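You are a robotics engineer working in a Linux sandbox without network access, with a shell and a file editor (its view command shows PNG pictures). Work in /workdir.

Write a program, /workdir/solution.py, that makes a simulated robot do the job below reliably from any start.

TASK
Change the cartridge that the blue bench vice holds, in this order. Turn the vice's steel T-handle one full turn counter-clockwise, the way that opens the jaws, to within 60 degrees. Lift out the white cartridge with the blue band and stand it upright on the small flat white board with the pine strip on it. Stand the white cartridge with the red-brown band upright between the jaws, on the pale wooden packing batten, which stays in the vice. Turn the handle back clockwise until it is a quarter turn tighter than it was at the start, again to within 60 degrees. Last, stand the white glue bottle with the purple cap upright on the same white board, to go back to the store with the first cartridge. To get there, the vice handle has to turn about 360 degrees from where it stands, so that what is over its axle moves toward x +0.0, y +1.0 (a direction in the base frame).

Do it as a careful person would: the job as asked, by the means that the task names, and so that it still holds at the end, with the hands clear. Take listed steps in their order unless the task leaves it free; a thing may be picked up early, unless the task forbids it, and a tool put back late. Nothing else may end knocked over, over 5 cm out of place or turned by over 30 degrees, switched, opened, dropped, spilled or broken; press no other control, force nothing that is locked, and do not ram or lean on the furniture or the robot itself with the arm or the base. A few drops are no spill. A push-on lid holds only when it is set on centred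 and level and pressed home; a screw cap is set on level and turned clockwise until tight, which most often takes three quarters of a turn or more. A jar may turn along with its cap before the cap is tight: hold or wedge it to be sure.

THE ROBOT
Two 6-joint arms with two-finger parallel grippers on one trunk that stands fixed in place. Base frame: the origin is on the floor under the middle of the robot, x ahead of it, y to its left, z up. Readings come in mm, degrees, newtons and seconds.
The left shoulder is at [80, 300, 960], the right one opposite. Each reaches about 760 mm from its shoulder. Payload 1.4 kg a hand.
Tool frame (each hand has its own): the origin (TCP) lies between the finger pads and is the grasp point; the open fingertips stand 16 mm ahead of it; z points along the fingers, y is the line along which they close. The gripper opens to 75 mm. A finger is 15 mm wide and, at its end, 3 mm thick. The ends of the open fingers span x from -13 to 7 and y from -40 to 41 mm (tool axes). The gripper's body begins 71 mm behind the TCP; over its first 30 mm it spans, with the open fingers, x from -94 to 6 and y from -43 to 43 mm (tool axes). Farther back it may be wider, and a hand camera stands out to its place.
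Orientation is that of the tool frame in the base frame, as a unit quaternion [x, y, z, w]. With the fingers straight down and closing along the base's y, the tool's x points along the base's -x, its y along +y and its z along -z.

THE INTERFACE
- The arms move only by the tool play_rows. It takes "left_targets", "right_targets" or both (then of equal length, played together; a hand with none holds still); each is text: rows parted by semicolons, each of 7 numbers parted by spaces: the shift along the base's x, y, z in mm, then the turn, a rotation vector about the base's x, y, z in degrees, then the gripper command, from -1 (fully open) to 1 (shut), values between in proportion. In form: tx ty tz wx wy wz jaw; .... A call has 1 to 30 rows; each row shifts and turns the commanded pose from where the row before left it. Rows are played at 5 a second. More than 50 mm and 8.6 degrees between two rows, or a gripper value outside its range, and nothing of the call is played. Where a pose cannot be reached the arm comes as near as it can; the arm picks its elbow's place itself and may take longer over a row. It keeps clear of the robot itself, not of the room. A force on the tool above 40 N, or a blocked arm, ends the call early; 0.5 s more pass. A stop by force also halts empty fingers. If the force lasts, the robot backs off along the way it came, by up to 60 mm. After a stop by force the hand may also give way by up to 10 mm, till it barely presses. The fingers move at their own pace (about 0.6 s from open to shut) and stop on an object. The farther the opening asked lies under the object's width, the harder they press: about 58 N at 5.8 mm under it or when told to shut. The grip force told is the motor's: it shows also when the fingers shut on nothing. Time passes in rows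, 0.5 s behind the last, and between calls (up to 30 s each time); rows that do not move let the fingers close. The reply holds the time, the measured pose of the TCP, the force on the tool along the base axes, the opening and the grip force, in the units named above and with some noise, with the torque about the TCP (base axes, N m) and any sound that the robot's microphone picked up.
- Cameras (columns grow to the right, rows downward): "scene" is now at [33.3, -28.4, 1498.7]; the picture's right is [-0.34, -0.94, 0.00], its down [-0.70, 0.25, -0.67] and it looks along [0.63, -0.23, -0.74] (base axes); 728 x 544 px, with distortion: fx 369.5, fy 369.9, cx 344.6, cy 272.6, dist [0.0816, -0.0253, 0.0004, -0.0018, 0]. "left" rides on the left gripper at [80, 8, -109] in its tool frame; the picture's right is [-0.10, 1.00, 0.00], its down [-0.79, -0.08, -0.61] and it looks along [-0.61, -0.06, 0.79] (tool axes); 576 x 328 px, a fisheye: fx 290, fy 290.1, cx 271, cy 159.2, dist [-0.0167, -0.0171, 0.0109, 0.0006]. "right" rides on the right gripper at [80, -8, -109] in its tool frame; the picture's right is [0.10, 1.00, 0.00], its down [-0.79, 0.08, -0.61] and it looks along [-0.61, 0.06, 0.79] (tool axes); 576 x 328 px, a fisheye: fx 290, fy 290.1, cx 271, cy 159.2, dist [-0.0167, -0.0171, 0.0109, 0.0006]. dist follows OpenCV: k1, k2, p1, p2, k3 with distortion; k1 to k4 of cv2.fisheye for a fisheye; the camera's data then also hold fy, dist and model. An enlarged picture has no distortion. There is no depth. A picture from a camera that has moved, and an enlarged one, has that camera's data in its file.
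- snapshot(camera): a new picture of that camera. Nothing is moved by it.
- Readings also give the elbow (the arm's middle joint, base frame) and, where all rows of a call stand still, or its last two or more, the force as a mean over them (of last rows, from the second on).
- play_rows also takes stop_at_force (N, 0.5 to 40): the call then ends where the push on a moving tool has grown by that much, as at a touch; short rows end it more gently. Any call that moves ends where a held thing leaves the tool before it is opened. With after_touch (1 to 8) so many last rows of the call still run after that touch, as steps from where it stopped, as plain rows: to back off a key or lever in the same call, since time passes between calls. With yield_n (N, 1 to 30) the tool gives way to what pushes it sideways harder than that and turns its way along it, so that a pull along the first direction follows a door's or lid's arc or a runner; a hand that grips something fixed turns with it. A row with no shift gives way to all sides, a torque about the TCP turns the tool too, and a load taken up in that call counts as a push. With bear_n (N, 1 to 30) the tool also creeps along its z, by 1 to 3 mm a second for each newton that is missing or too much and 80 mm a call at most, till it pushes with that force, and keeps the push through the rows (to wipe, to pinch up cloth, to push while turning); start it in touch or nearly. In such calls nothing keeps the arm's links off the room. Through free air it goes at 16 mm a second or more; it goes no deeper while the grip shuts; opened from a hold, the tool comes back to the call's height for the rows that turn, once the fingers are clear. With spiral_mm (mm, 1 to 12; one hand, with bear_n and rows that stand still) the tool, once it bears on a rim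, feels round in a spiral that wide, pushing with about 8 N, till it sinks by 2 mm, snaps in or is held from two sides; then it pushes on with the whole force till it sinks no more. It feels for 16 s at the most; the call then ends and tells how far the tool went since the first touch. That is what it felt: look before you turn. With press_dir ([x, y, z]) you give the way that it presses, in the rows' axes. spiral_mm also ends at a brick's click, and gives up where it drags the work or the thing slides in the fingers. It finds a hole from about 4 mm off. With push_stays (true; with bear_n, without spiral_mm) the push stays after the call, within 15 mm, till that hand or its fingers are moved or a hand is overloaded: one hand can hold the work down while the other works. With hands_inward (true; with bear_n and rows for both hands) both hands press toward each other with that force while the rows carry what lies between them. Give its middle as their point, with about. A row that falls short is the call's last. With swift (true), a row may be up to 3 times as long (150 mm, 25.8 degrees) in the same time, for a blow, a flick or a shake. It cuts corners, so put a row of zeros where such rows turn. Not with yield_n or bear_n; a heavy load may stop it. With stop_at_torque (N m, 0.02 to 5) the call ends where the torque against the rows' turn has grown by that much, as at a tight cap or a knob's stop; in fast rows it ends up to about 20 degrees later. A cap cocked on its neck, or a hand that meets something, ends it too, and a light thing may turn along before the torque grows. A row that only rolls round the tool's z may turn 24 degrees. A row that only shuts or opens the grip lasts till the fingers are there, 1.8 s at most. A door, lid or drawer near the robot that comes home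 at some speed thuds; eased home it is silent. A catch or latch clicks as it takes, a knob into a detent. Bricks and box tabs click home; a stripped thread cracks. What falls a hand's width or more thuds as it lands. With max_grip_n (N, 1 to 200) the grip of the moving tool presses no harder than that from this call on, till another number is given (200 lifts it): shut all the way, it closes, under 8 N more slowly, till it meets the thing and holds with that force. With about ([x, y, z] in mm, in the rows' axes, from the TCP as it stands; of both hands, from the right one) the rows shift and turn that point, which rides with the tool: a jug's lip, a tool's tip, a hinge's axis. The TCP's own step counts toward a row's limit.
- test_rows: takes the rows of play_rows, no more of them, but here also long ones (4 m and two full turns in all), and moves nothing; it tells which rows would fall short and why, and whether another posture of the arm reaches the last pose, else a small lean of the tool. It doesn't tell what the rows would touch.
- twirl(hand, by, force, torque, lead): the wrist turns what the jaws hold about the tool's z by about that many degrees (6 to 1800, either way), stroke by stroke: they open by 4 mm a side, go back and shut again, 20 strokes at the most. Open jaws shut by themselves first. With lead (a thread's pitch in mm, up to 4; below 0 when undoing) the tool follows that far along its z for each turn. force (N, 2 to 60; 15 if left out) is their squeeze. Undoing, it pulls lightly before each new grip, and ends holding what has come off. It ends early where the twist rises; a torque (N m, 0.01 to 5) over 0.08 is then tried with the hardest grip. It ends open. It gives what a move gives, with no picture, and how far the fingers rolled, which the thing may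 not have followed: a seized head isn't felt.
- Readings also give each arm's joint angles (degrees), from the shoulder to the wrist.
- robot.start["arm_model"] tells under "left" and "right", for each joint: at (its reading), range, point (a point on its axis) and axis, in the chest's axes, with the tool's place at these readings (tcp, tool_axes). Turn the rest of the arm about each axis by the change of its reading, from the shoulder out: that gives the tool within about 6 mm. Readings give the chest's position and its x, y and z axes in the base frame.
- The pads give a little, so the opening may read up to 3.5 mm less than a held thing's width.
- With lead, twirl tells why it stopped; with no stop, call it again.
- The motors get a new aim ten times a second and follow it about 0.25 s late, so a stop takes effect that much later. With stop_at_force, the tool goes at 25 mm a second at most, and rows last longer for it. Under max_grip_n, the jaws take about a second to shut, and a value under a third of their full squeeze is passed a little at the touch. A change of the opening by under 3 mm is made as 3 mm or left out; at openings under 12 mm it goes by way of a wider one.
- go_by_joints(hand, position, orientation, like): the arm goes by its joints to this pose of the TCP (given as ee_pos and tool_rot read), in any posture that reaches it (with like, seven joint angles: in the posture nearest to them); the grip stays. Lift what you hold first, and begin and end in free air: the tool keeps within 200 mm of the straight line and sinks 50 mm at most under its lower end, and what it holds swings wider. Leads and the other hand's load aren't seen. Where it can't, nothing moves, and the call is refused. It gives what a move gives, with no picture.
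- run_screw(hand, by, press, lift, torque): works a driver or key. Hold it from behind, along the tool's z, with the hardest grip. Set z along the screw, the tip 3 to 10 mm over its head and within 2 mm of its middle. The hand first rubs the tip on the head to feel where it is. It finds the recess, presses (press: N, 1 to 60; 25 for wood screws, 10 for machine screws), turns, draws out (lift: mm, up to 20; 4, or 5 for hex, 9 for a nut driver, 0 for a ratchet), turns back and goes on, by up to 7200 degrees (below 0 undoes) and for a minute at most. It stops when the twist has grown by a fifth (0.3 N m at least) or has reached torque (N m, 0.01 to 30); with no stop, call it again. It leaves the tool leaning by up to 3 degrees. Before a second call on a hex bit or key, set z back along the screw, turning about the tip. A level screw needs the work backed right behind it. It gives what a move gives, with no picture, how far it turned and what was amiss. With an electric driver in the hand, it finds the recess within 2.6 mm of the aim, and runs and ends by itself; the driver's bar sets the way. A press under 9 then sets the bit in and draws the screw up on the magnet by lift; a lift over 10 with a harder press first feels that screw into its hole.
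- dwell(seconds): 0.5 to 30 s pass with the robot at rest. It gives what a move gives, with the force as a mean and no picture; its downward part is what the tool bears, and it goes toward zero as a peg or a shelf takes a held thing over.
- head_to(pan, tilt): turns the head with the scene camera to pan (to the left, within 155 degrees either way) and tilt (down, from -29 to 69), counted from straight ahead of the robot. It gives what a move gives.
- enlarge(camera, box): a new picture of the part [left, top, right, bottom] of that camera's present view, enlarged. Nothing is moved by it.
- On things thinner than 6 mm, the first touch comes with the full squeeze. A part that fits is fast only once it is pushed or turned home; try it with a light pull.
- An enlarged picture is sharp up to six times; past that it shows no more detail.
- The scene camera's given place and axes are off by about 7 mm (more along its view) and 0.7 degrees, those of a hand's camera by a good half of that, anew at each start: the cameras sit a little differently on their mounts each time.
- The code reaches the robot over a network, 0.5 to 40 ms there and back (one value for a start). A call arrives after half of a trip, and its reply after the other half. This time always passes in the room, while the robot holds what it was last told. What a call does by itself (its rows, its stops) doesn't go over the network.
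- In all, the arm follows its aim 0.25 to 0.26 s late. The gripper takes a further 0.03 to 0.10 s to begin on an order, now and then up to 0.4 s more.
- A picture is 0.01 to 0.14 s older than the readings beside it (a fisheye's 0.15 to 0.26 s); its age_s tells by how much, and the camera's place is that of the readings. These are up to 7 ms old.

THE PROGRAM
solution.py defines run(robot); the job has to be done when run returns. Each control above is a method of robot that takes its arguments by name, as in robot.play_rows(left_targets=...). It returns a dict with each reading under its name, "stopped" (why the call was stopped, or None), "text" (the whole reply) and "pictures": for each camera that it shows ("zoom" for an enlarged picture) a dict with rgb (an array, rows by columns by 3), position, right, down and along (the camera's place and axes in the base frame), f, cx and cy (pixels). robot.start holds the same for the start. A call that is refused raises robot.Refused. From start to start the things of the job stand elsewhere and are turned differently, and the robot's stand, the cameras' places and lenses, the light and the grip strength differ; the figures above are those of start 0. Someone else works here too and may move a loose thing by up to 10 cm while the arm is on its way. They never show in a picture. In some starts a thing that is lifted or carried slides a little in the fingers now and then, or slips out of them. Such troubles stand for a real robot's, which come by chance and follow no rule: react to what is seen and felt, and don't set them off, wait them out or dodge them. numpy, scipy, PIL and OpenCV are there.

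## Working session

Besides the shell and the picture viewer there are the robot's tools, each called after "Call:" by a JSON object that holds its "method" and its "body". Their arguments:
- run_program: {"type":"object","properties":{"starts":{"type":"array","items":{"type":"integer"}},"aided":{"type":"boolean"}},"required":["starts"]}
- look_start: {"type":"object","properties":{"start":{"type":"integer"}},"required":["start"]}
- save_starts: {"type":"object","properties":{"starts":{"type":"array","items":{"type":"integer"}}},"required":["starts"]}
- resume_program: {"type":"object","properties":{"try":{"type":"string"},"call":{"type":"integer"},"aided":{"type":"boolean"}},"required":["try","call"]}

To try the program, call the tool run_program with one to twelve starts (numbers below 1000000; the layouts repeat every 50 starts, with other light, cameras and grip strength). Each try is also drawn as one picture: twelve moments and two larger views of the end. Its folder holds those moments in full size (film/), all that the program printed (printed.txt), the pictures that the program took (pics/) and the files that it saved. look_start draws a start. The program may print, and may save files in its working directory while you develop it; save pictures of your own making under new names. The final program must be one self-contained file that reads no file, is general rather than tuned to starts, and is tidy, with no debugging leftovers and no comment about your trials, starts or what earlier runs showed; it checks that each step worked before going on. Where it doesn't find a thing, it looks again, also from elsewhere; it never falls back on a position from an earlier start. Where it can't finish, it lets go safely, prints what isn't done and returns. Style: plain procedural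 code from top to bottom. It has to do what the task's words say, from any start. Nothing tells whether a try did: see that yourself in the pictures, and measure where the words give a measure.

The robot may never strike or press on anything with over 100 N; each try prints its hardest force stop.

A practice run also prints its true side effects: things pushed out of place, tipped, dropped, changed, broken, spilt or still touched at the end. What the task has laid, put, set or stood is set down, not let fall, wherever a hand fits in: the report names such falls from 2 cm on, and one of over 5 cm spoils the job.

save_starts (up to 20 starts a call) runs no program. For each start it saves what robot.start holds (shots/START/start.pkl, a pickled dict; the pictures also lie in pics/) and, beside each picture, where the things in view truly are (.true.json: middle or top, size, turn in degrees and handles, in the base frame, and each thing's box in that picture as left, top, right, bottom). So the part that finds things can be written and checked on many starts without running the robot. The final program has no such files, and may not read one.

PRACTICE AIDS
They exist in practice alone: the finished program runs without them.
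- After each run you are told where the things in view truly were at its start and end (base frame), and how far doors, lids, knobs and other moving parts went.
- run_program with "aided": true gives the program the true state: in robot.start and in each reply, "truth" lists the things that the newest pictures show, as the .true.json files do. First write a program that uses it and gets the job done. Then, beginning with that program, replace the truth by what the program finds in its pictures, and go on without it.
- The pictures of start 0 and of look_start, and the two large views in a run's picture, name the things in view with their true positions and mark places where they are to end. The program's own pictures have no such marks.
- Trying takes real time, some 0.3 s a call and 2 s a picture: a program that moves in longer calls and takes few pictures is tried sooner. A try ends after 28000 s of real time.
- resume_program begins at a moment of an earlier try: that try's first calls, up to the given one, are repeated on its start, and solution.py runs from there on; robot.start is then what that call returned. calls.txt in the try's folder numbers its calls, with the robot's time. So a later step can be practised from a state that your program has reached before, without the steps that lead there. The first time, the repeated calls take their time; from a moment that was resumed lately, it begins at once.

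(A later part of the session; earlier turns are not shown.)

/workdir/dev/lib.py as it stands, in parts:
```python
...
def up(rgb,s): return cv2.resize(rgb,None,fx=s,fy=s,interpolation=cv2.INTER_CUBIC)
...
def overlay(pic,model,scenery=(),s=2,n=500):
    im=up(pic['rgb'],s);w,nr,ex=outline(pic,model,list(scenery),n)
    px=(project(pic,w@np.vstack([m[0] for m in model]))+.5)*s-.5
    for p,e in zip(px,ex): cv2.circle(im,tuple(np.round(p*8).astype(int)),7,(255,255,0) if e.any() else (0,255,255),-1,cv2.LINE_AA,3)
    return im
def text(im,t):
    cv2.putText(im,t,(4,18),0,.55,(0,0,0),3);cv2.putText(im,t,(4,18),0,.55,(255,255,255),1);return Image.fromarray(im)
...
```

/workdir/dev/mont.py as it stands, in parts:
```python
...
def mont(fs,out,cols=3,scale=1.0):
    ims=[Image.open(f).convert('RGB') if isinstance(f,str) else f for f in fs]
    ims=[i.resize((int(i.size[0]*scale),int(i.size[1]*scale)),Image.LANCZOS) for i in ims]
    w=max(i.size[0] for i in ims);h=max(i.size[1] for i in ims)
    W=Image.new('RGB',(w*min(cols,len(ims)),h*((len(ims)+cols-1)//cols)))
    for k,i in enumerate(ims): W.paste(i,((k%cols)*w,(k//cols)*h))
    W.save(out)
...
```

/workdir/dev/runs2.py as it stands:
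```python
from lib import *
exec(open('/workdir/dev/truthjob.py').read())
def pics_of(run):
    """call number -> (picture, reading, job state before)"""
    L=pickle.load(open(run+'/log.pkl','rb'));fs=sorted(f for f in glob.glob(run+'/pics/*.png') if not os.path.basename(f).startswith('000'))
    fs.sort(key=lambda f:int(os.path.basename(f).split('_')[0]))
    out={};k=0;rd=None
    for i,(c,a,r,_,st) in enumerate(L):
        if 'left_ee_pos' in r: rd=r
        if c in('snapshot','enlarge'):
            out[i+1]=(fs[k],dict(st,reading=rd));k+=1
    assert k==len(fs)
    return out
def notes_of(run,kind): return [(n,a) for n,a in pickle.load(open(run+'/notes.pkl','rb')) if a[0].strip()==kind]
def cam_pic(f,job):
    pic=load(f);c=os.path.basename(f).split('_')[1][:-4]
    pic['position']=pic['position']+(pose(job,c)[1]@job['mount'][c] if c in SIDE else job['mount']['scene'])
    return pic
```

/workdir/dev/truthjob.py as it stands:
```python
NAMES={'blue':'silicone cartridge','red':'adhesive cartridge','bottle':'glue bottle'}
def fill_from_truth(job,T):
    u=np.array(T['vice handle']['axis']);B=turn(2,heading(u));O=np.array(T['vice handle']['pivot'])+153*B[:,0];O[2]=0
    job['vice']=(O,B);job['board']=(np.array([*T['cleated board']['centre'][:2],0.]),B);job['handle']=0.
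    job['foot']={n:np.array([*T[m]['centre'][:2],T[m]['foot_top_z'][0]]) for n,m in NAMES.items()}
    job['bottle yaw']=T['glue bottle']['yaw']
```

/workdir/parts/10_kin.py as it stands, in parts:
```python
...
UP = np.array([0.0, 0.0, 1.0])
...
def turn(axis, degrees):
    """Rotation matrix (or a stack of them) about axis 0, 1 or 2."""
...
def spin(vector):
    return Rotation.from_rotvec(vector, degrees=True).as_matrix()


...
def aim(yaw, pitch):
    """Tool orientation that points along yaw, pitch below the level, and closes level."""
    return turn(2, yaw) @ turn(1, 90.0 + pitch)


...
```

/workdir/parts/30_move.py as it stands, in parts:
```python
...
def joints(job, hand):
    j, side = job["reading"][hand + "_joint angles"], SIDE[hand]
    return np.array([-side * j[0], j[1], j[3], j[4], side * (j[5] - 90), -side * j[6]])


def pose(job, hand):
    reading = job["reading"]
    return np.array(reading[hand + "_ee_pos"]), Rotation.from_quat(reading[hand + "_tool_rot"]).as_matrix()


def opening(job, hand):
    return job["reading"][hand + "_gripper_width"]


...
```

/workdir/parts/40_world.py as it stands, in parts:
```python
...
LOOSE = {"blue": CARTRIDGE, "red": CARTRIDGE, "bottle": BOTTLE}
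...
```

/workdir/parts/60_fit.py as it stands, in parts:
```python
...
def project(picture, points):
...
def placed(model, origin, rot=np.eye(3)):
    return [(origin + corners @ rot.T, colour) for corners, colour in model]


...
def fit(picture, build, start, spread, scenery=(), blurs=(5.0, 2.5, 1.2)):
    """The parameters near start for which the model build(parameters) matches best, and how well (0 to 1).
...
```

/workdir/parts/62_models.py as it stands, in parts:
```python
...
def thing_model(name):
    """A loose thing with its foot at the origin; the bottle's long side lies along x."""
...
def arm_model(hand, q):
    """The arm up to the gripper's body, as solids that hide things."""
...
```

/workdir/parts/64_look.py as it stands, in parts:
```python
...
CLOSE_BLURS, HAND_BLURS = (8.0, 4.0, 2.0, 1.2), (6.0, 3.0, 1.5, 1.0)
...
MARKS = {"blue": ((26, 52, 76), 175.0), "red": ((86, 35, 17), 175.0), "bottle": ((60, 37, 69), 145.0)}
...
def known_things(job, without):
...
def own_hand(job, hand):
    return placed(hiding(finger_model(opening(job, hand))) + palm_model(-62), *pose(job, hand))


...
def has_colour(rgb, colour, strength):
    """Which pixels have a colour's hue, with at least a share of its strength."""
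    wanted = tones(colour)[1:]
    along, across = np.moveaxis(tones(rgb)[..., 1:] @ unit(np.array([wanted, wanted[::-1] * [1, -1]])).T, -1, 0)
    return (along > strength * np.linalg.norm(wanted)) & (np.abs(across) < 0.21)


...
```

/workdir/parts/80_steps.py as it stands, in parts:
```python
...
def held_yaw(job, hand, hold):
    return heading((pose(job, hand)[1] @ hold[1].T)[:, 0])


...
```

View /workdir/v/a.png

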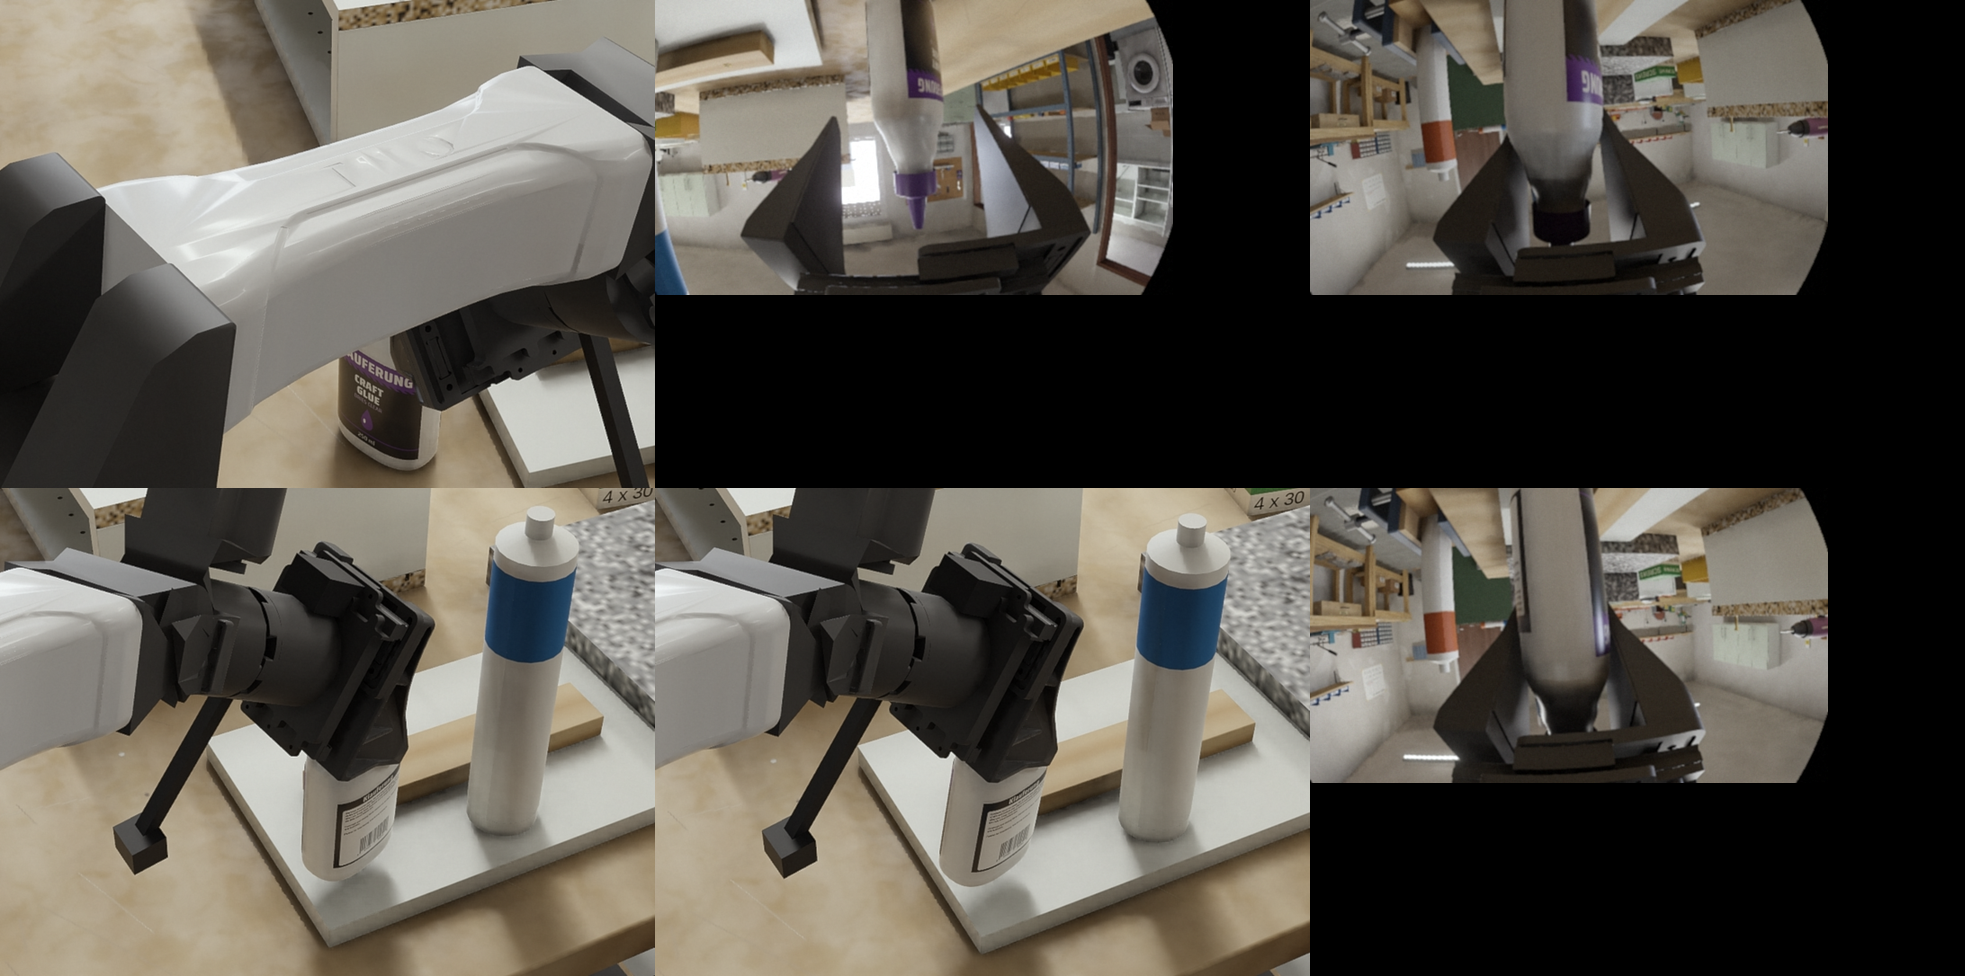

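```bash
cd /workdir && cat > dev/u1.py <<'E'
from runs2 import *
run='runs/014_start2';P=pics_of(run);ims=[]
for n,a in notes_of(run,'held'):
    _,hand,name,offset,p,quality=a
    if name!='bottle': continue
    f,job=P[n];pic=cam_pic(f,job)
    hov=[b for m,b in notes_of(run,'hover') if m<n][-1];foot=hov[4];hold=hov[3]
    yaw=held_yaw(job,hand,hold)
    around=known_things(job,name)+placed(arm_model(hand,joints(job,hand))+own_hand(job,hand),-offset)
    model=placed(thing_model(name),np.zeros(3),turn(2,yaw))
    build=lambda p: placed(model,foot-p[:3],spin([p[3],p[4],0]))
    ims.append(text(overlay(pic,build(p),around,1),'%d %.2f'%(n,quality)))
    for sd in ((0,0,0),(0,0,20)):
      for sp in ((8,8,6,2,2),(10,10,10,4,4)):
        p2,q2=fit(pic,build,(*(offset+sd),0,0),sp,around,CLOSE_BLURS);print(n,offset,sd,sp,p2,'%.2f'%q2)
    ims.append(text(overlay(pic,build(p2),around,1),'%d %.2f'%(n,q2)))
mont(ims[:6],'v/a.png',3,0.9)
E
python3 dev/u1.py
```

```text
253 [-6.   0.4  5.2] (0, 0, 0) (8, 8, 6, 2, 2) [ 20.  -17.   17.6  -2.9  -2.5] 0.27
253 [-6.   0.4  5.2] (0, 0, 0) (10, 10, 10, 4, 4) [-6.   0.4  5.2  0.   0. ] 0.00
253 [-6.   0.4  5.2] (0, 0, 20) (8, 8, 6, 2, 2) [ -3.6 -11.1  29.4   2.    1.7] 0.34
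253 [-6.   0.4  5.2] (0, 0, 20) (10, 10, 10, 4, 4) [-10.8  41.3  35.1   1.4   5.1] 0.20
274 [-6.   0.4  5.2] (0, 0, 0) (8, 8, 6, 2, 2) [ 22.4 -16.3  10.2 -12.3  -9. ] 0.47
274 [-6.   0.4  5.2] (0, 0, 0) (10, 10, 10, 4, 4) [ 19.3 -16.9  13.7 -13.8  -8.2] 0.48
274 [-6.   0.4  5.2] (0, 0, 20) (8, 8, 6, 2, 2) [ -5.  -22.   34.5   7.3  -0.8] 0.50
274 [-6.   0.4  5.2] (0, 0, 20) (10, 10, 10, 4, 4) [-11.7  32.6  46.4  -2.8   5.3] 0.30
295 [-6.   0.4  5.2] (0, 0, 0) (8, 8, 6, 2, 2) [ 10.1 -18.6  17.8   8.2  -2.3] 0.46
295 [-6.   0.4  5.2] (0, 0, 0) (10, 10, 10, 4, 4) [-27.2  27.3 -23.2  -0.2   3.5] 0.22
295 [-6.   0.4  5.2] (0, 0, 20) (8, 8, 6, 2, 2) [ -0.8 -23.   31.1   8.3  -2. ] 0.50
295 [-6.   0.4  5.2] (0, 0, 20) (10, 10, 10, 4, 4) [-1.7 32.1 36.9 -0.1 -0.7] 0.28
316 [-6.   0.4  5.2] (0, 0, 0) (8, 8, 6, 2, 2) [ 18.8 -20.6  14.3  -3.   -2.1] 0.32
316 [-6.   0.4  5.2] (0, 0, 0) (10, 10, 10, 4, 4) [-22.4  28.5 -21.6  -0.8   6.6] 0.22
316 [-6.   0.4  5.2] (0, 0, 20) (8, 8, 6, 2, 2) [ -1.7 -23.9  32.6   8.3  -1.3] 0.47
316 [-6.   0.4  5.2] (0, 0, 20) (10, 10, 10, 4, 4) [-3.8 31.9 39.4 -1.2  5.3] 0.31
338 [-6.   0.4  5.2] (0, 0, 0) (8, 8, 6, 2, 2) [ 15.4 -13.7  11.   -1.4  -1. ] 0.18
338 [-6.   0.4  5.2] (0, 0, 0) (10, 10, 10, 4, 4) [ 11.5 -16.3  16.5  -1.7  -0.6] 0.18
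338 [-6.   0.4  5.2] (0, 0, 20) (8, 8, 6, 2, 2) [  5.5 -20.   24.7   0.3   0.2] 0.19
338 [-6.   0.4  5.2] (0, 0, 20) (10, 10, 10, 4, 4) [  4.3 -21.4  27.    4.1   0.1] 0.20
359 [-6.   0.4  5.2] (0, 0, 0) (8, 8, 6, 2, 2) [ 11.8 -13.5  13.6  -1.7  -1.3] 0.26
359 [-6.   0.4  5.2] (0, 0, 0) (10, 10, 10, 4, 4) [  4.5 -18.   23.4  -0.8  -1.4] 0.27
359 [-6.   0.4  5.2] (0, 0, 20) (8, 8, 6, 2, 2) [ -0.2 -20.4  29.6  -0.1  -0.8] 0.28
359 [-6.   0.4  5.2] (0, 0, 20) (10, 10, 10, 4, 4) [ -4.7 -23.1  35.4   0.1  -1.8] 0.29
404 [-4.5 -7.4 -1. ] (0, 0, 0) (8, 8, 6, 2, 2) [-1.6 -7.5 -2.  -0.3  2. ] 0.60
404 [-4.5 -7.4 -1. ] (0, 0, 0) (10, 10, 10, 4, 4) [ -9.3 -10.9   8.    1.7   4.3] 0.62
404 [-4.5 -7.4 -1. ] (0, 0, 20) (8, 8, 6, 2, 2) [-13.6 -12.2  11.7   2.4   2.5] 0.61
404 [-4.5 -7.4 -1. ] (0, 0, 20) (10, 10, 10, 4, 4) [-11.6 -11.8  10.5   2.2   4.6] 0.61
```

View /workdir/v/a.png

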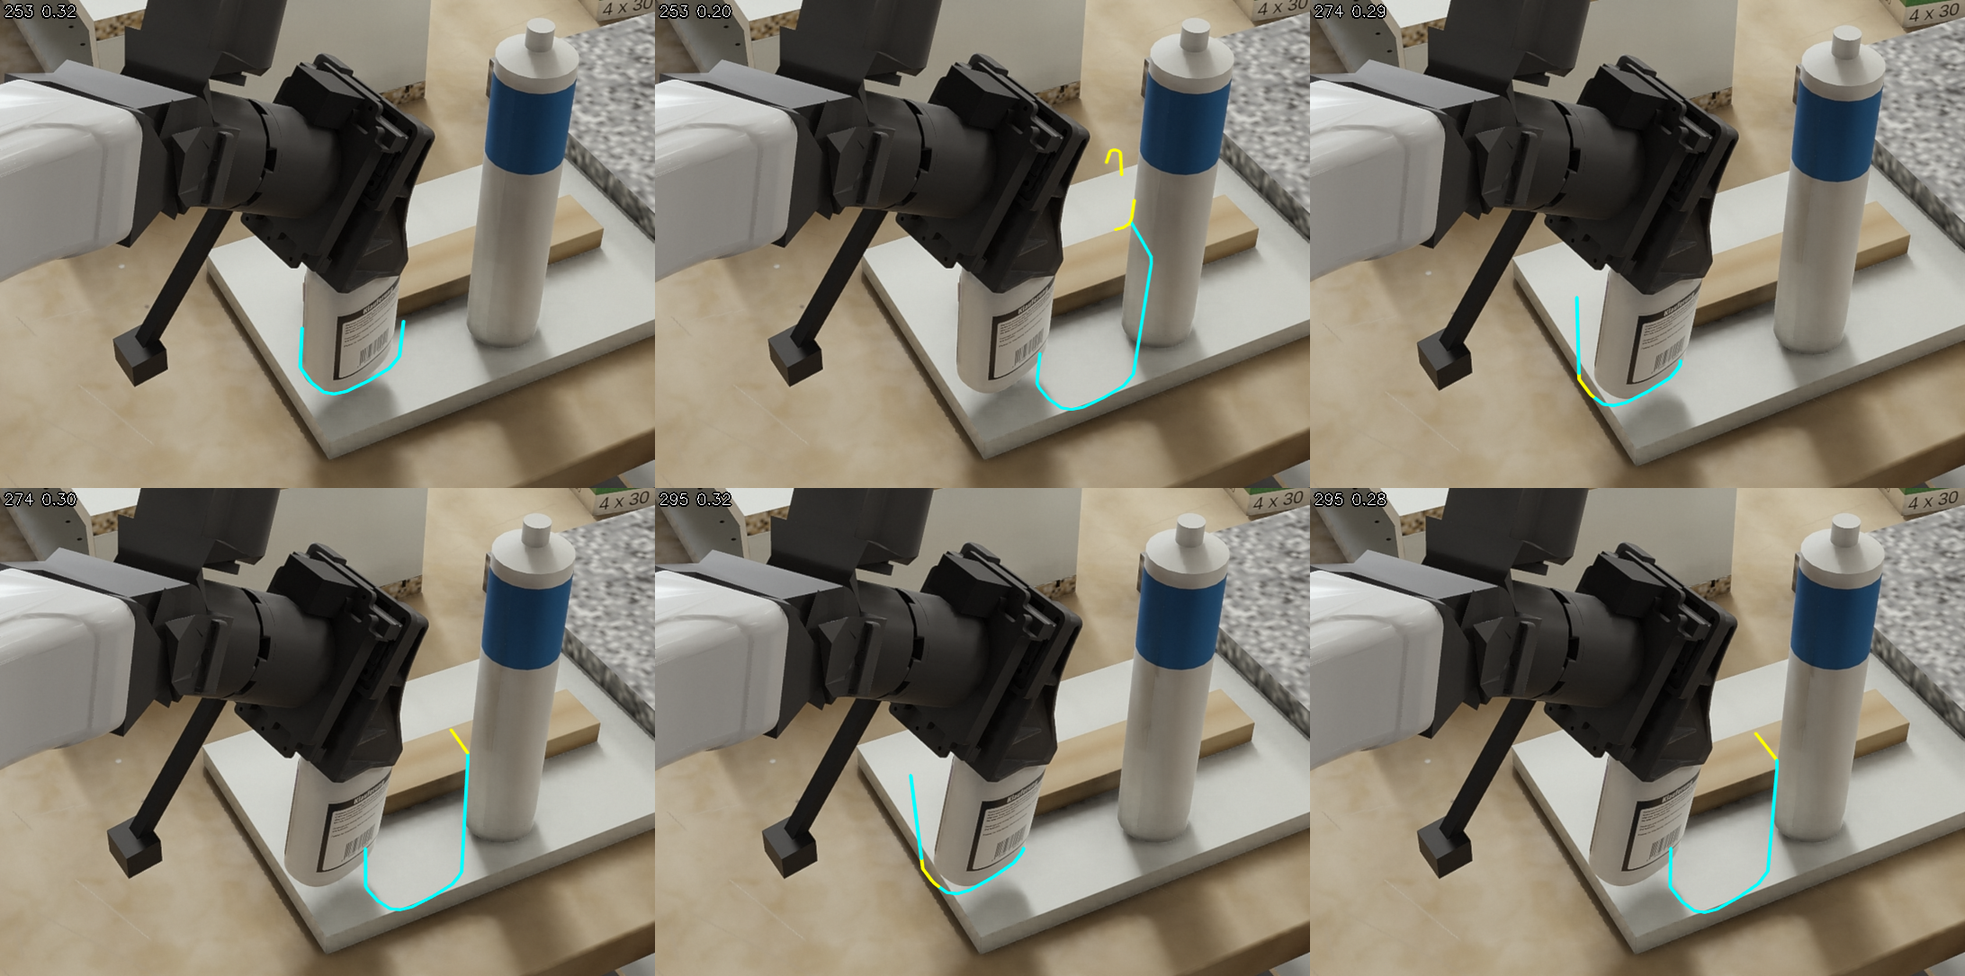

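```bash
cd /workdir && cat > dev/u2.py <<'E'
from runs2 import *
ims=[]
for run in sorted(glob.glob('runs/01[234]_*')):
  P=pics_of(run)
  for n,a in notes_of(run,'hover'):
    _,name,hand,hold,foot=a
    if name!='bottle' or n not in P or hand not in P[n][0]: continue
    if run.endswith('014_start2') and n in (293,314,357): continue
    f,job=P[n];picture=cam_pic(f,job);tcp,rot=pose(job,hand)
    pitch=[b for m,b in notes_of(run,'bottle') if m<n][-1][1]['pitch']
    size=LOOSE[name];upright,grip=rot@aim(0.,pitch).T,size['grip']
    hanging=placed(thing_model(name),-grip*UP,turn(2,90*(opening(job,hand)>58)))
    build=lambda p: placed(placed(hanging,p[:3],spin([p[3],p[4],0])),tcp+rot@size['pinch'],upright)
    seeds=[(ahead,0,up,0,0) for ahead,up in ((0,0),(-14,-7),(14,-7),(0,-22))]
    res=[fit(picture,build,s,(6,1.5,7,1.5,2),own_hand(job,hand),HAND_BLURS) for s in seeds]
    p,q=max(res,key=lambda r:r[1])
    held=[b for m,b in notes_of(run,'held') if m>n][0];off=[b for m,b in notes_of(run,'stands off') if m>n][0]
    print(run[5:],n,pitch,'|',' '.join('%s %.2f'%(r[0][[0,2,4]],r[1]) for r in res),'| held',held[4]-held[3],'%.2f'%held[5],off[1])
    ims.append(text(overlay(picture,build(p),own_hand(job,hand),1)[:,100:440].copy(),'%s %.2f'%(run[5:],q)))
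mont(ims,'v/a.png',6,0.95)
E
python3 dev/u2.py
```

```text
Traceback (most recent call last):
  File "/workdir/dev/u2.py", line 18, in <module>
    print(run[5:],n,pitch,'|',' '.join('%s %.2f'%(r[0][[0,2,4]],r[1]) for r in res),'| held',held[4]-held[3],'%.2f'%held[5],off[1])
                                                                                             ~~~~~~~^~~~~~~~
ValueError: operands could not be broadcast together with shapes (5,) (3,) 
```

View /workdir/v/a.png

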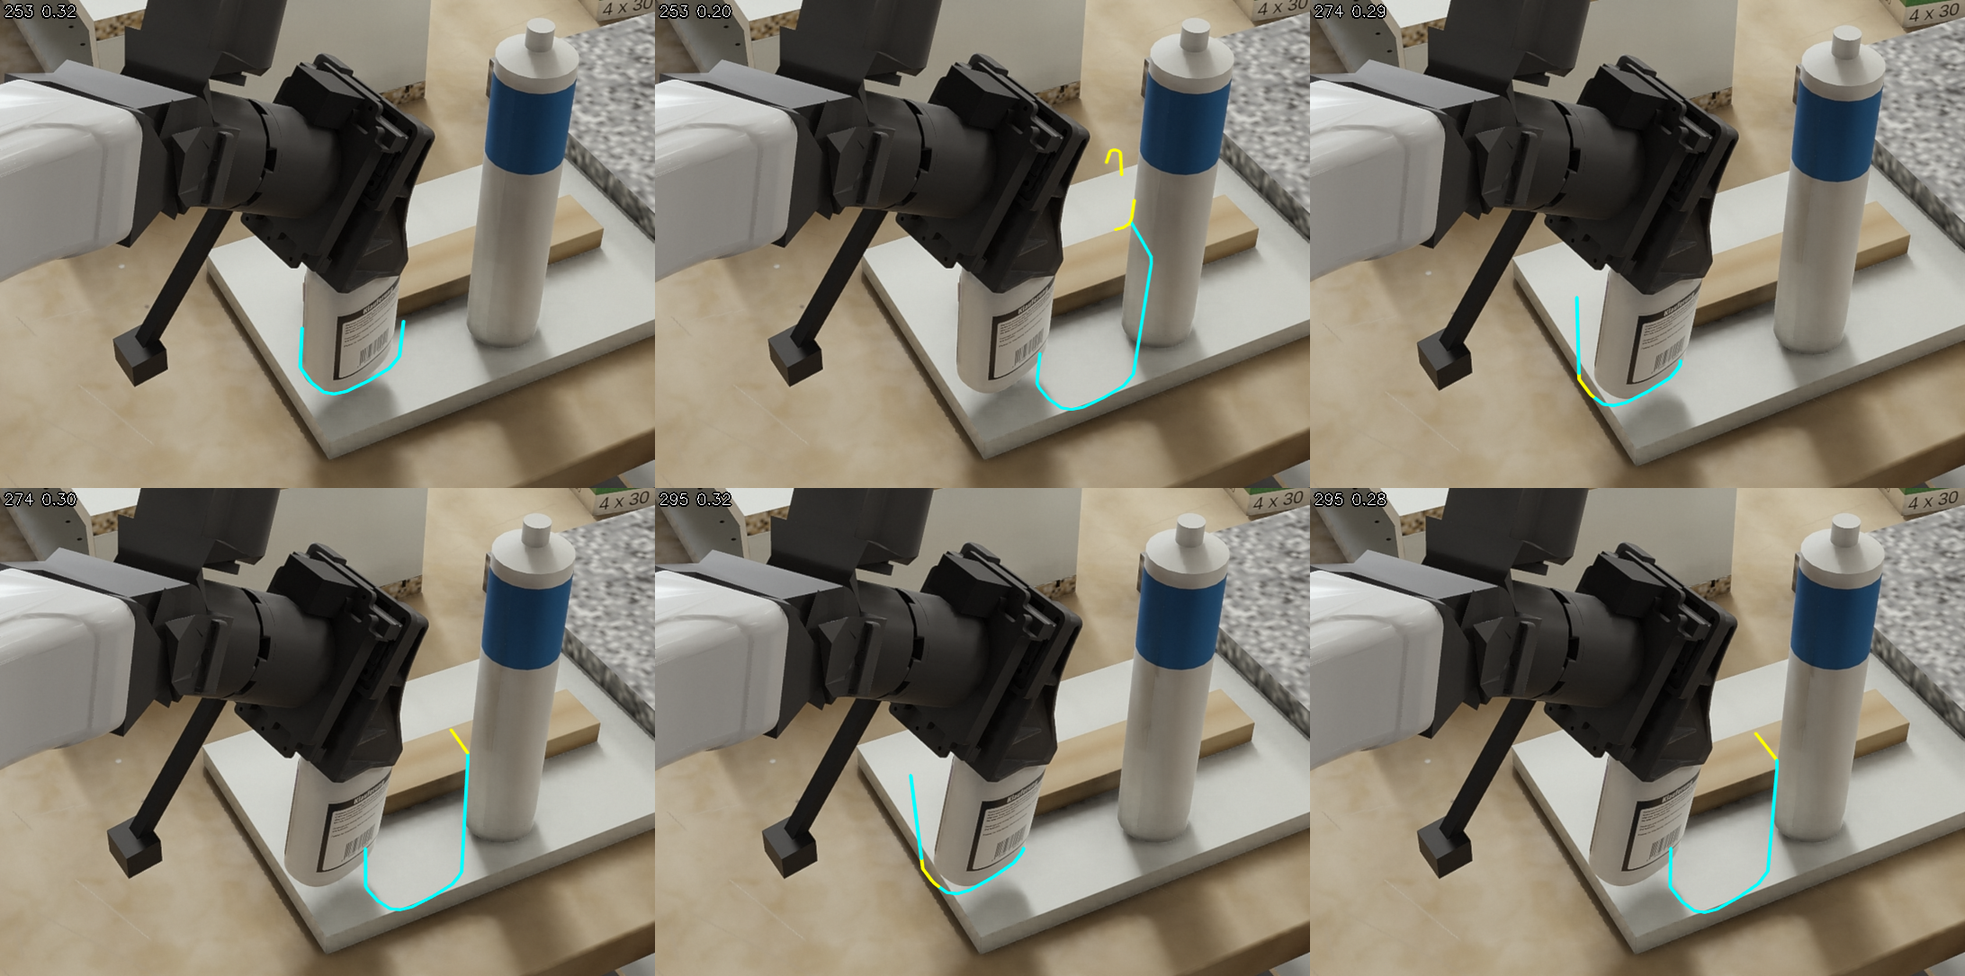

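```bash
cd /workdir && sed -i 's/held\[4\]-held\[3\]/held[4][:3]-held[3]/' dev/u2.py && python3 dev/u2.py
```

```text
012_start1 255 34.0 | [37.4  0.6 -5.1] 0.42 [ 20.4 -11.4  -1.8] 0.32 [38.3 -5.5 -3.5] 0.34 [ 22.5 -11.5  -1.2] 0.34 | held [ -1.8 -13.6   1.8] 0.54 [-9.5  1.3 -7.9]
012_start14 293 28.0 | [15.1 -4.9 -2.1] 0.36 [ -8.6 -24.7  -0.4] 0.30 [ 16.1 -11.5  -2. ] 0.34 [ -8.8 -25.2  -1.2] 0.30 | held [0. 0. 0.] 0.00 [-5.4  1.5 -2.3]
012_start63 248 34.0 | [9.8 1.2 1. ] 0.30 [ 3.8 -0.4 -0.5] 0.38 [ 6.1 -1.   0.6] 0.36 [ 3.3 -9.8 -0.2] 0.33 | held [ 3.7 -4.7  1.6] 0.46 [16.2 -2.2 23.6]
012_start63 267 34.0 | [4.2 5.1 1.2] 0.44 [ 4.3 -1.9  1.2] 0.41 [6.4 0.3 2.6] 0.42 [ 1.1 -8.8 -1.2] 0.39 | held [-22.8  -6.1 -28. ] 0.03 [11.1 -1.6 23.8]
012_start63 285 34.0 | [6.4 3.2 0.7] 0.39 [ 2.   1.1 -1.4] 0.39 [ 6.4 -1.1  2.9] 0.38 [ 0.4 -9.5 -1.3] 0.36 | held [ 3.8 -2.1 12.9] 0.43 [ 5.1 -0.  11.8]
012_start64 281 34.0 | [ 20.8 -11.8  -0.2] 0.41 [ 17.9 -13.4  -2.2] 0.40 [ 28.1 -12.3  -1.5] 0.42 [ 18.  -16.9  -2.6] 0.39 | held [0. 0. 0.] 0.00 [-4.2  1.2 -2.1]
012_start7 233 34.0 | [11.9  5.6  0.2] 0.42 [-4.1 14.6  5. ] 0.45 [ 9.1  1.  -1. ] 0.16 [-18.3 -15.1   1.4] 0.20 | held [-4.2  1.9  8.7] 0.55 [-15.9   3.  -14.6]
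013_start2 315 34.0 | [ 4.5 -9.2  0.7] 0.42 [4.2 1.1 0.9] 0.46 [ 5.2 -0.2  1.7] 0.45 [  4.  -18.4  -0.4] 0.33 | held [ -0.9 -10.6   5.5] 0.60 [-5.3  0.6 -9.1]
013_start3 258 34.0 | [17.   8.3  1.6] 0.33 [ 9.1 -1.2 -1. ] 0.44 [18.6 -5.2  4.5] 0.37 [ 12.3 -10.6   0.4] 0.36 | held [-1.9 -9.2  3.1] 0.61 [-3.2  1.  -3.5]
013_start4 257 34.0 | [  2.4 -11.8  -1.3] 0.21 [ 0.7 14.1 -0.3] 0.19 [  0.7 -13.6  -1.6] 0.22 [ -6.2 -27.7   4.6] 0.19 | held [ 7.9 -6.4 12.7] 0.28 [7.1 0.5 8.2]
013_start5 257 34.0 | [32.1 -8.7 -1.6] 0.41 [ 11.1 -16.6  -2.1] 0.35 [33.1 -9.3 -1.5] 0.41 [ 11.5 -16.9  -3.4] 0.37 | held [ 2.  -6.5  1.4] 0.47 [-4.2 -1.4 -2.8]
013_start6 250 34.0 | [  6.8 -15.1  -0.9] 0.42 [  5.4 -15.1  -1.9] 0.44 [ 36.8 -10.5  -3. ] 0.33 [  5.1 -20.5  -1.6] 0.40 | held [4.2 2.9 1.6] 0.49 [-6.6  3.1 -1.2]
013_start7 242 34.0 | [-7.1 18.9  0.6] 0.48 [-8.2  6.7 -1.5] 0.53 [  7.6 -17.    1.1] 0.26 [ -3.2 -27.5   2.8] 0.27 | held [-6.5  9.2  5.4] 0.52 [-11.6   3.8 -11.5]
014_start10 245 34.0 | [ -1.8 -10.2   2.4] 0.22 [-2.2 12.7 -0.6] 0.20 [  0.8 -19.1  -0.8] 0.15 [ -0.  -27.8  -0.2] 0.13 | held [-12.7  -2.    4.3] 0.53 [-6.4 -1.1 -6.1]
014_start11 269 28.0 | [ 12.5 -13.9   0.4] 0.33 [ -7.5 -19.6  -1.8] 0.25 [  9.9 -22.8  -2.9] 0.28 [  8.1 -27.6  -3.4] 0.26 | held [3.8 3.9 0.6] 0.53 [-1.1  0.   0.5]
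014_start12 261 34.0 | [2.4 6.1 1.6] 0.50 [ 1.8 -6.5  0.2] 0.48 [  3.5 -15.6   3.1] 0.37 [  3.7 -16.4   0.8] 0.38 | held [-11.   -6.5  -1.9] 0.23 [-2.1 -0.3 -0.7]
014_start16 266 34.0 | [-9.7 -6.6  8.3] 0.62 [-12.2  -9.1   5.9] 0.60 [  8.7 -12.   -0.4] 0.26 [-14.1 -30.4   6. ] 0.39 | held [ 6.6 -0.9 -6.8] 0.50 [ 1.5 -1.1  5.6]
014_start2 251 34.0 | [-4.2  9.8 -0.8] 0.32 [-11.    5.7  -3.7] 0.40 [-1.2 -4.2  1.4] 0.26 [ -6.1 -25.3   2.5] 0.34 | held [13.6 -7.4 10.8] 0.32 [17.2 -7.1 19.1]
014_start2 272 34.0 | [-9.3  1.8 -0.9] 0.40 [-9.6 -0.5 -1.2] 0.41 [-9.3 -8.1 -1.5] 0.37 [ -2.  -23.5  -1. ] 0.25 | held [ 26.4 -20.9   7.8] 0.29 [16.3 -5.9 18.2]
014_start2 336 34.0 | [-5.2  8.   2.3] 0.43 [-2.3  3.6  5.4] 0.39 [-5.6  0.6  2.4] 0.39 [  4.5 -21.4  -0. ] 0.36 | held [ 22.4 -14.2   5.2] 0.19 [19.1 -4.2 18.1]
014_start2 402 34.0 | [33.7 -5.8 -2.9] 0.40 [ 19.2 -16.9  -1.7] 0.35 [44.3 -5.9 -1.4] 0.39 [ 20.1 -16.3   0.5] 0.35 | held [ 0.8 -0.8  1.7] 0.60 [-1.3  0.9 -1.1]
014_start8 254 34.0 | [20.7 -2.   1.1] 0.27 [16.9 -9.4 -1.8] 0.27 [21.4 -2.5  1.9] 0.27 [17.4 -9.4 -1.7] 0.27 | held [-2.3  5.3 -0.5] 0.57 [-2.4  1.3 -0.3]
014_start9 248 28.0 | [0.  9.7 0.1] 0.42 [0.3 3.9 0.4] 0.52 [31.7 -6.1 -1. ] 0.29 [  3.9 -19.1   2.6] 0.32 | held [0. 0. 0.] 0.00 [ 0.1 -0.3 -0. ]
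```

View /workdir/v/a.png

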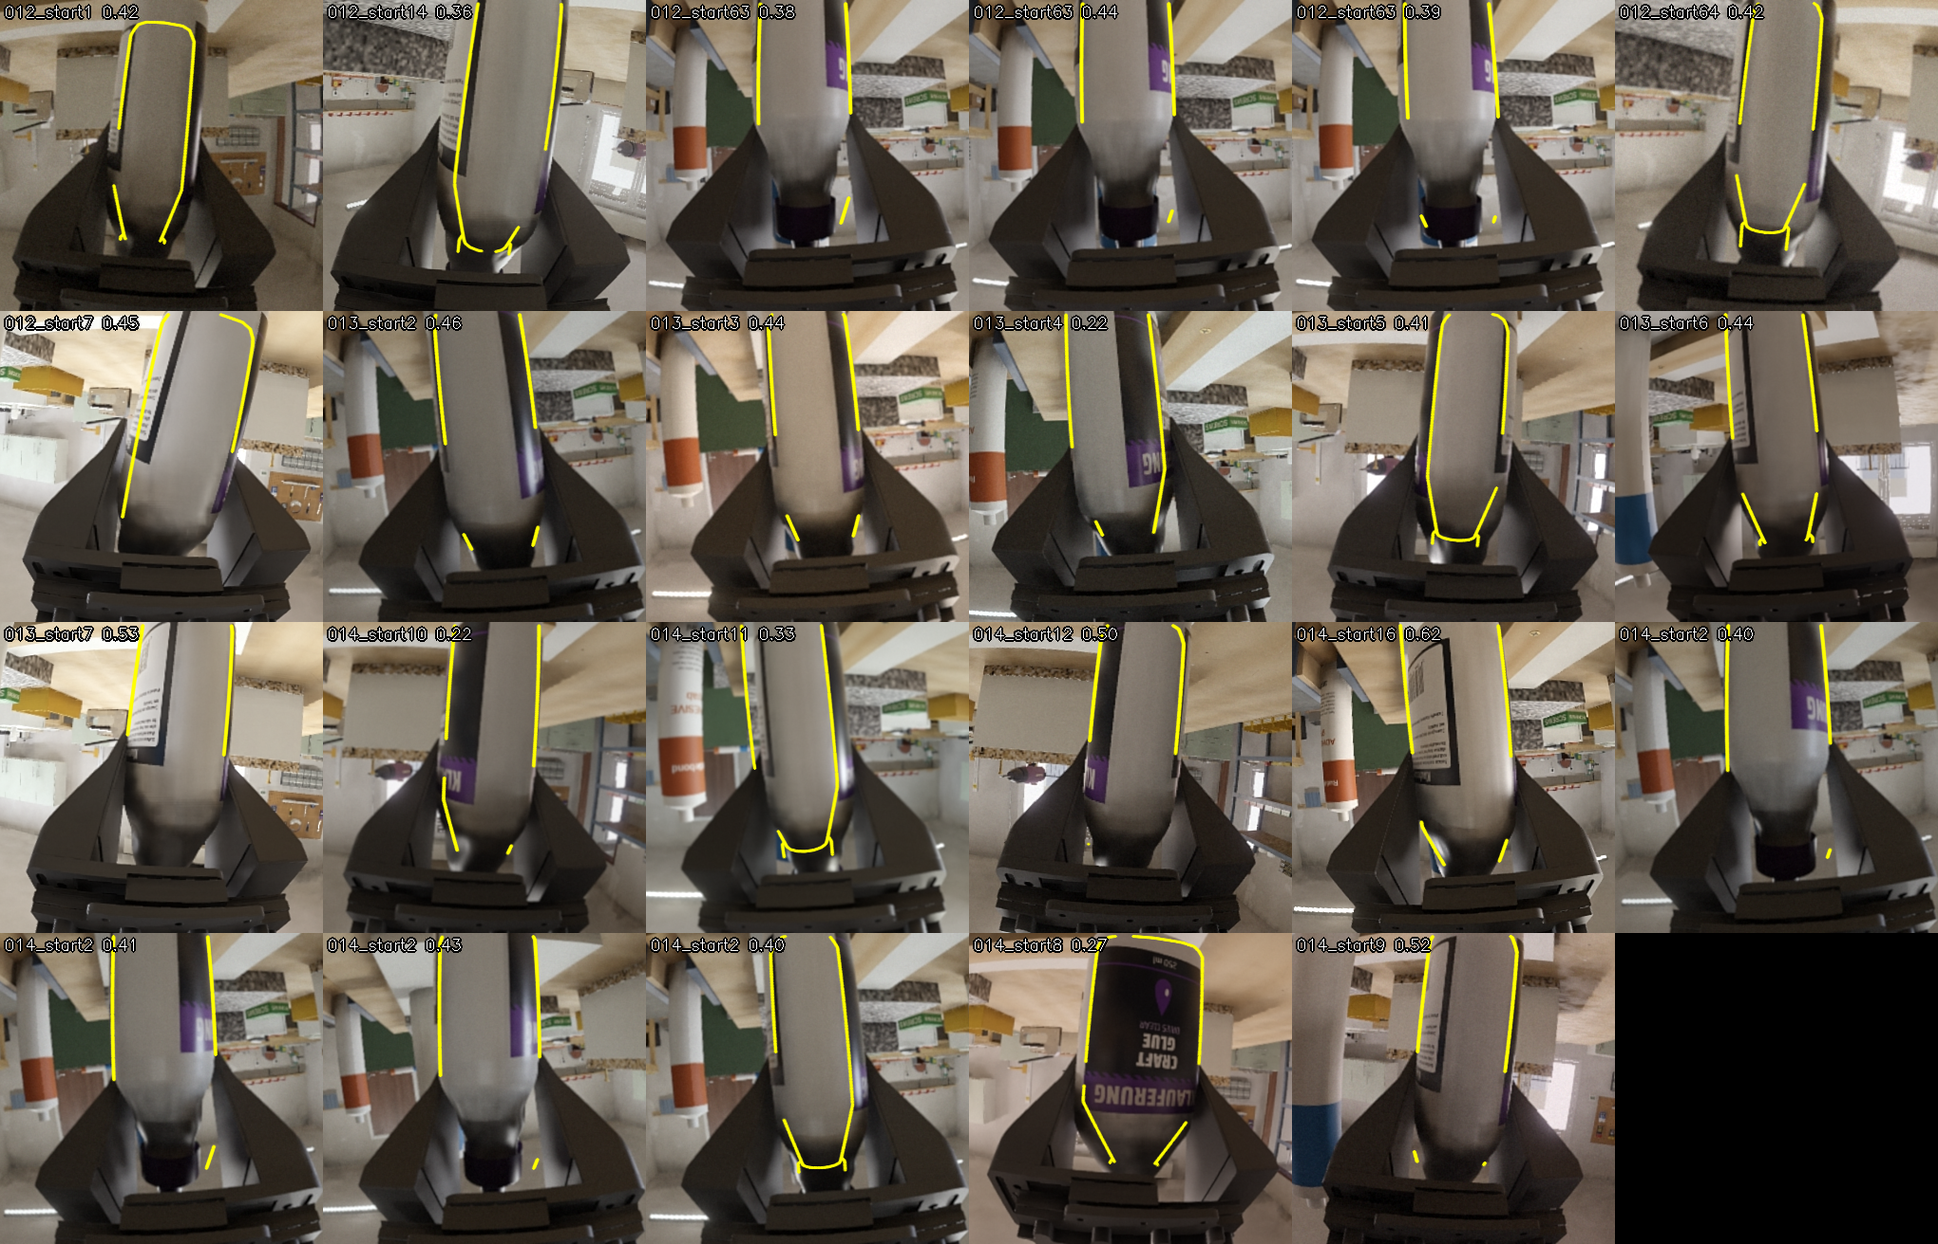

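```bash
cd /workdir && cat > dev/u3.py <<'E'
from runs2 import *
ims=[]
for run in sorted(glob.glob('runs/01[234]_*')):
  P=pics_of(run)
  for n,a in notes_of(run,'hover'):
    _,name,hand,hold,foot=a
    if name!='bottle' or n not in P or hand not in P[n][0]: continue
    if run.endswith('014_start2') and n in (293,314,357): continue
    f,job=P[n];picture=cam_pic(f,job);tcp,rot=pose(job,hand)
    pitch=[b for m,b in notes_of(run,'bottle') if m<n][-1][1]['pitch']
    size=LOOSE[name];upright,grip=rot@aim(0.,pitch).T,size['grip']
    side,rise=np.meshgrid(np.arange(-1,1.01,.04)*(opening(job,hand)/2+2),np.arange(-30.,31))
    pts=tcp+rot@size['pinch']+np.stack([0*side-15,side,rise],-1)@upright.T
    px=cv2.remap(cv2.GaussianBlur(picture['rgb'],(0,0),1),np.float32(project(picture,pts)),None,cv2.INTER_LINEAR)
    m=has_colour(px,MARKS['bottle'][0],0.6)
    off=[b for m_,b in notes_of(run,'stands off') if m_>n][0]
    print(run[5:],n,pitch,m.sum(),np.percentile(rise[m],[10,50,90]) if m.any() else None,off[1])
    im=px.copy();im2=px.copy();im2[m]=(255,0,255)
    ims.append(text(up(np.hstack([im,im2])[::-1],3),run[5:]))
mont(ims,'v/a.png',6,1)
for run in sorted(glob.glob('runs/01[34]_*')):
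  print(run[5:],' | '.join('%s %.1f %.2f'%(a[2],np.linalg.norm((a[4]-np.r_[a[3],0,0])/[8,8,6,2,2]),a[5]) for n,a in notes_of(run,'held')))
E
python3 dev/u3.py
```

```text
012_start1 255 34.0 30 [ 6.9 12.5 16. ] [-9.5  1.3 -7.9]
012_start14 293 28.0 0 None [-5.4  1.5 -2.3]
012_start63 248 34.0 91 [-29. -24.  30.] [16.2 -2.2 23.6]
012_start63 267 34.0 97 [-29.  -24.   29.4] [11.1 -1.6 23.8]
012_start63 285 34.0 89 [-29.  -24.   29.2] [ 5.1 -0.  11.8]
012_start64 281 34.0 19 [-0.2  7.  13. ] [-4.2  1.2 -2.1]
012_start7 233 34.0 22 [10.1 14.5 18.9] [-15.9   3.  -14.6]
013_start2 315 34.0 58 [-2.   5.5 12. ] [-5.3  0.6 -9.1]
013_start3 258 34.0 62 [-3.  6. 11.] [-3.2  1.  -3.5]
013_start4 257 34.0 159 [-6.  2.  9.] [7.1 0.5 8.2]
013_start5 257 34.0 71 [-3.  4. 11.] [-4.2 -1.4 -2.8]
013_start6 250 34.0 11 [4. 6. 8.] [-6.6  3.1 -1.2]
013_start7 242 34.0 0 None [-11.6   3.8 -11.5]
014_start10 245 34.0 192 [-7.  0.  9.] [-6.4 -1.1 -6.1]
014_start11 269 28.0 12 [5.1 7.  7.9] [-1.1  0.   0.5]
014_start12 261 34.0 150 [-5.  3. 11.] [-2.1 -0.3 -0.7]
014_start16 266 34.0 0 None [ 1.5 -1.1  5.6]
014_start2 251 34.0 78 [-29. -25. -21.] [17.2 -7.1 19.1]
014_start2 272 34.0 93 [-29. -23. -17.] [16.3 -5.9 18.2]
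014_start2 336 34.0 80 [-29. -23. -15.] [19.1 -4.2 18.1]
014_start2 402 34.0 1 [8. 8. 8.] [-1.3  0.9 -1.1]
014_start8 254 34.0 282 [-6. -3.  8.] [-2.4  1.3 -0.3]
014_start9 248 28.0 15 [-1.6  4.   9.6] [ 0.1 -0.3 -0. ]
013_start2 blue 1.3 0.57 | red 0.7 0.58 | bottle 1.8 0.60
013_start3 blue 0.7 0.60 | red 1.1 0.64 | bottle 1.4 0.61
013_start4 blue 0.0 0.00 | red 1.0 0.66 | bottle 2.6 0.28
013_start5 blue 0.9 0.44 | red 2.6 0.53 | bottle 1.1 0.47
013_start6 blue 0.6 0.57 | red 0.3 0.74 | bottle 1.1 0.49
013_start7 blue 1.5 0.43 | red 1.2 0.70 | bottle 2.4 0.52
014_start10 blue 1.1 0.51 | red 2.1 0.63 | bottle 2.4 0.53
014_start11 blue 1.6 0.56 | red 2.7 0.70 | bottle 1.8 0.53
014_start12 blue 0.9 0.45 | red 1.1 0.58 | bottle 1.8 0.23
014_start15 blue 0.9 0.54 | red 1.0 0.61
014_start16 blue 1.4 0.61 | red 1.2 0.60 | bottle 1.8 0.50
014_start2 blue 1.3 0.60 | red 0.1 0.58 | bottle 3.0 0.32 | bottle 4.4 0.29 | bottle 4.8 0.32 | bottle 4.6 0.31 | bottle 3.5 0.19 | bottle 3.3 0.27 | bottle 1.4 0.60
014_start8 blue 1.3 0.45 | red 2.0 0.66 | bottle 1.0 0.57
014_start9 blue 1.5 0.60 | red 1.2 0.60 | bottle 0.0 0.00
```

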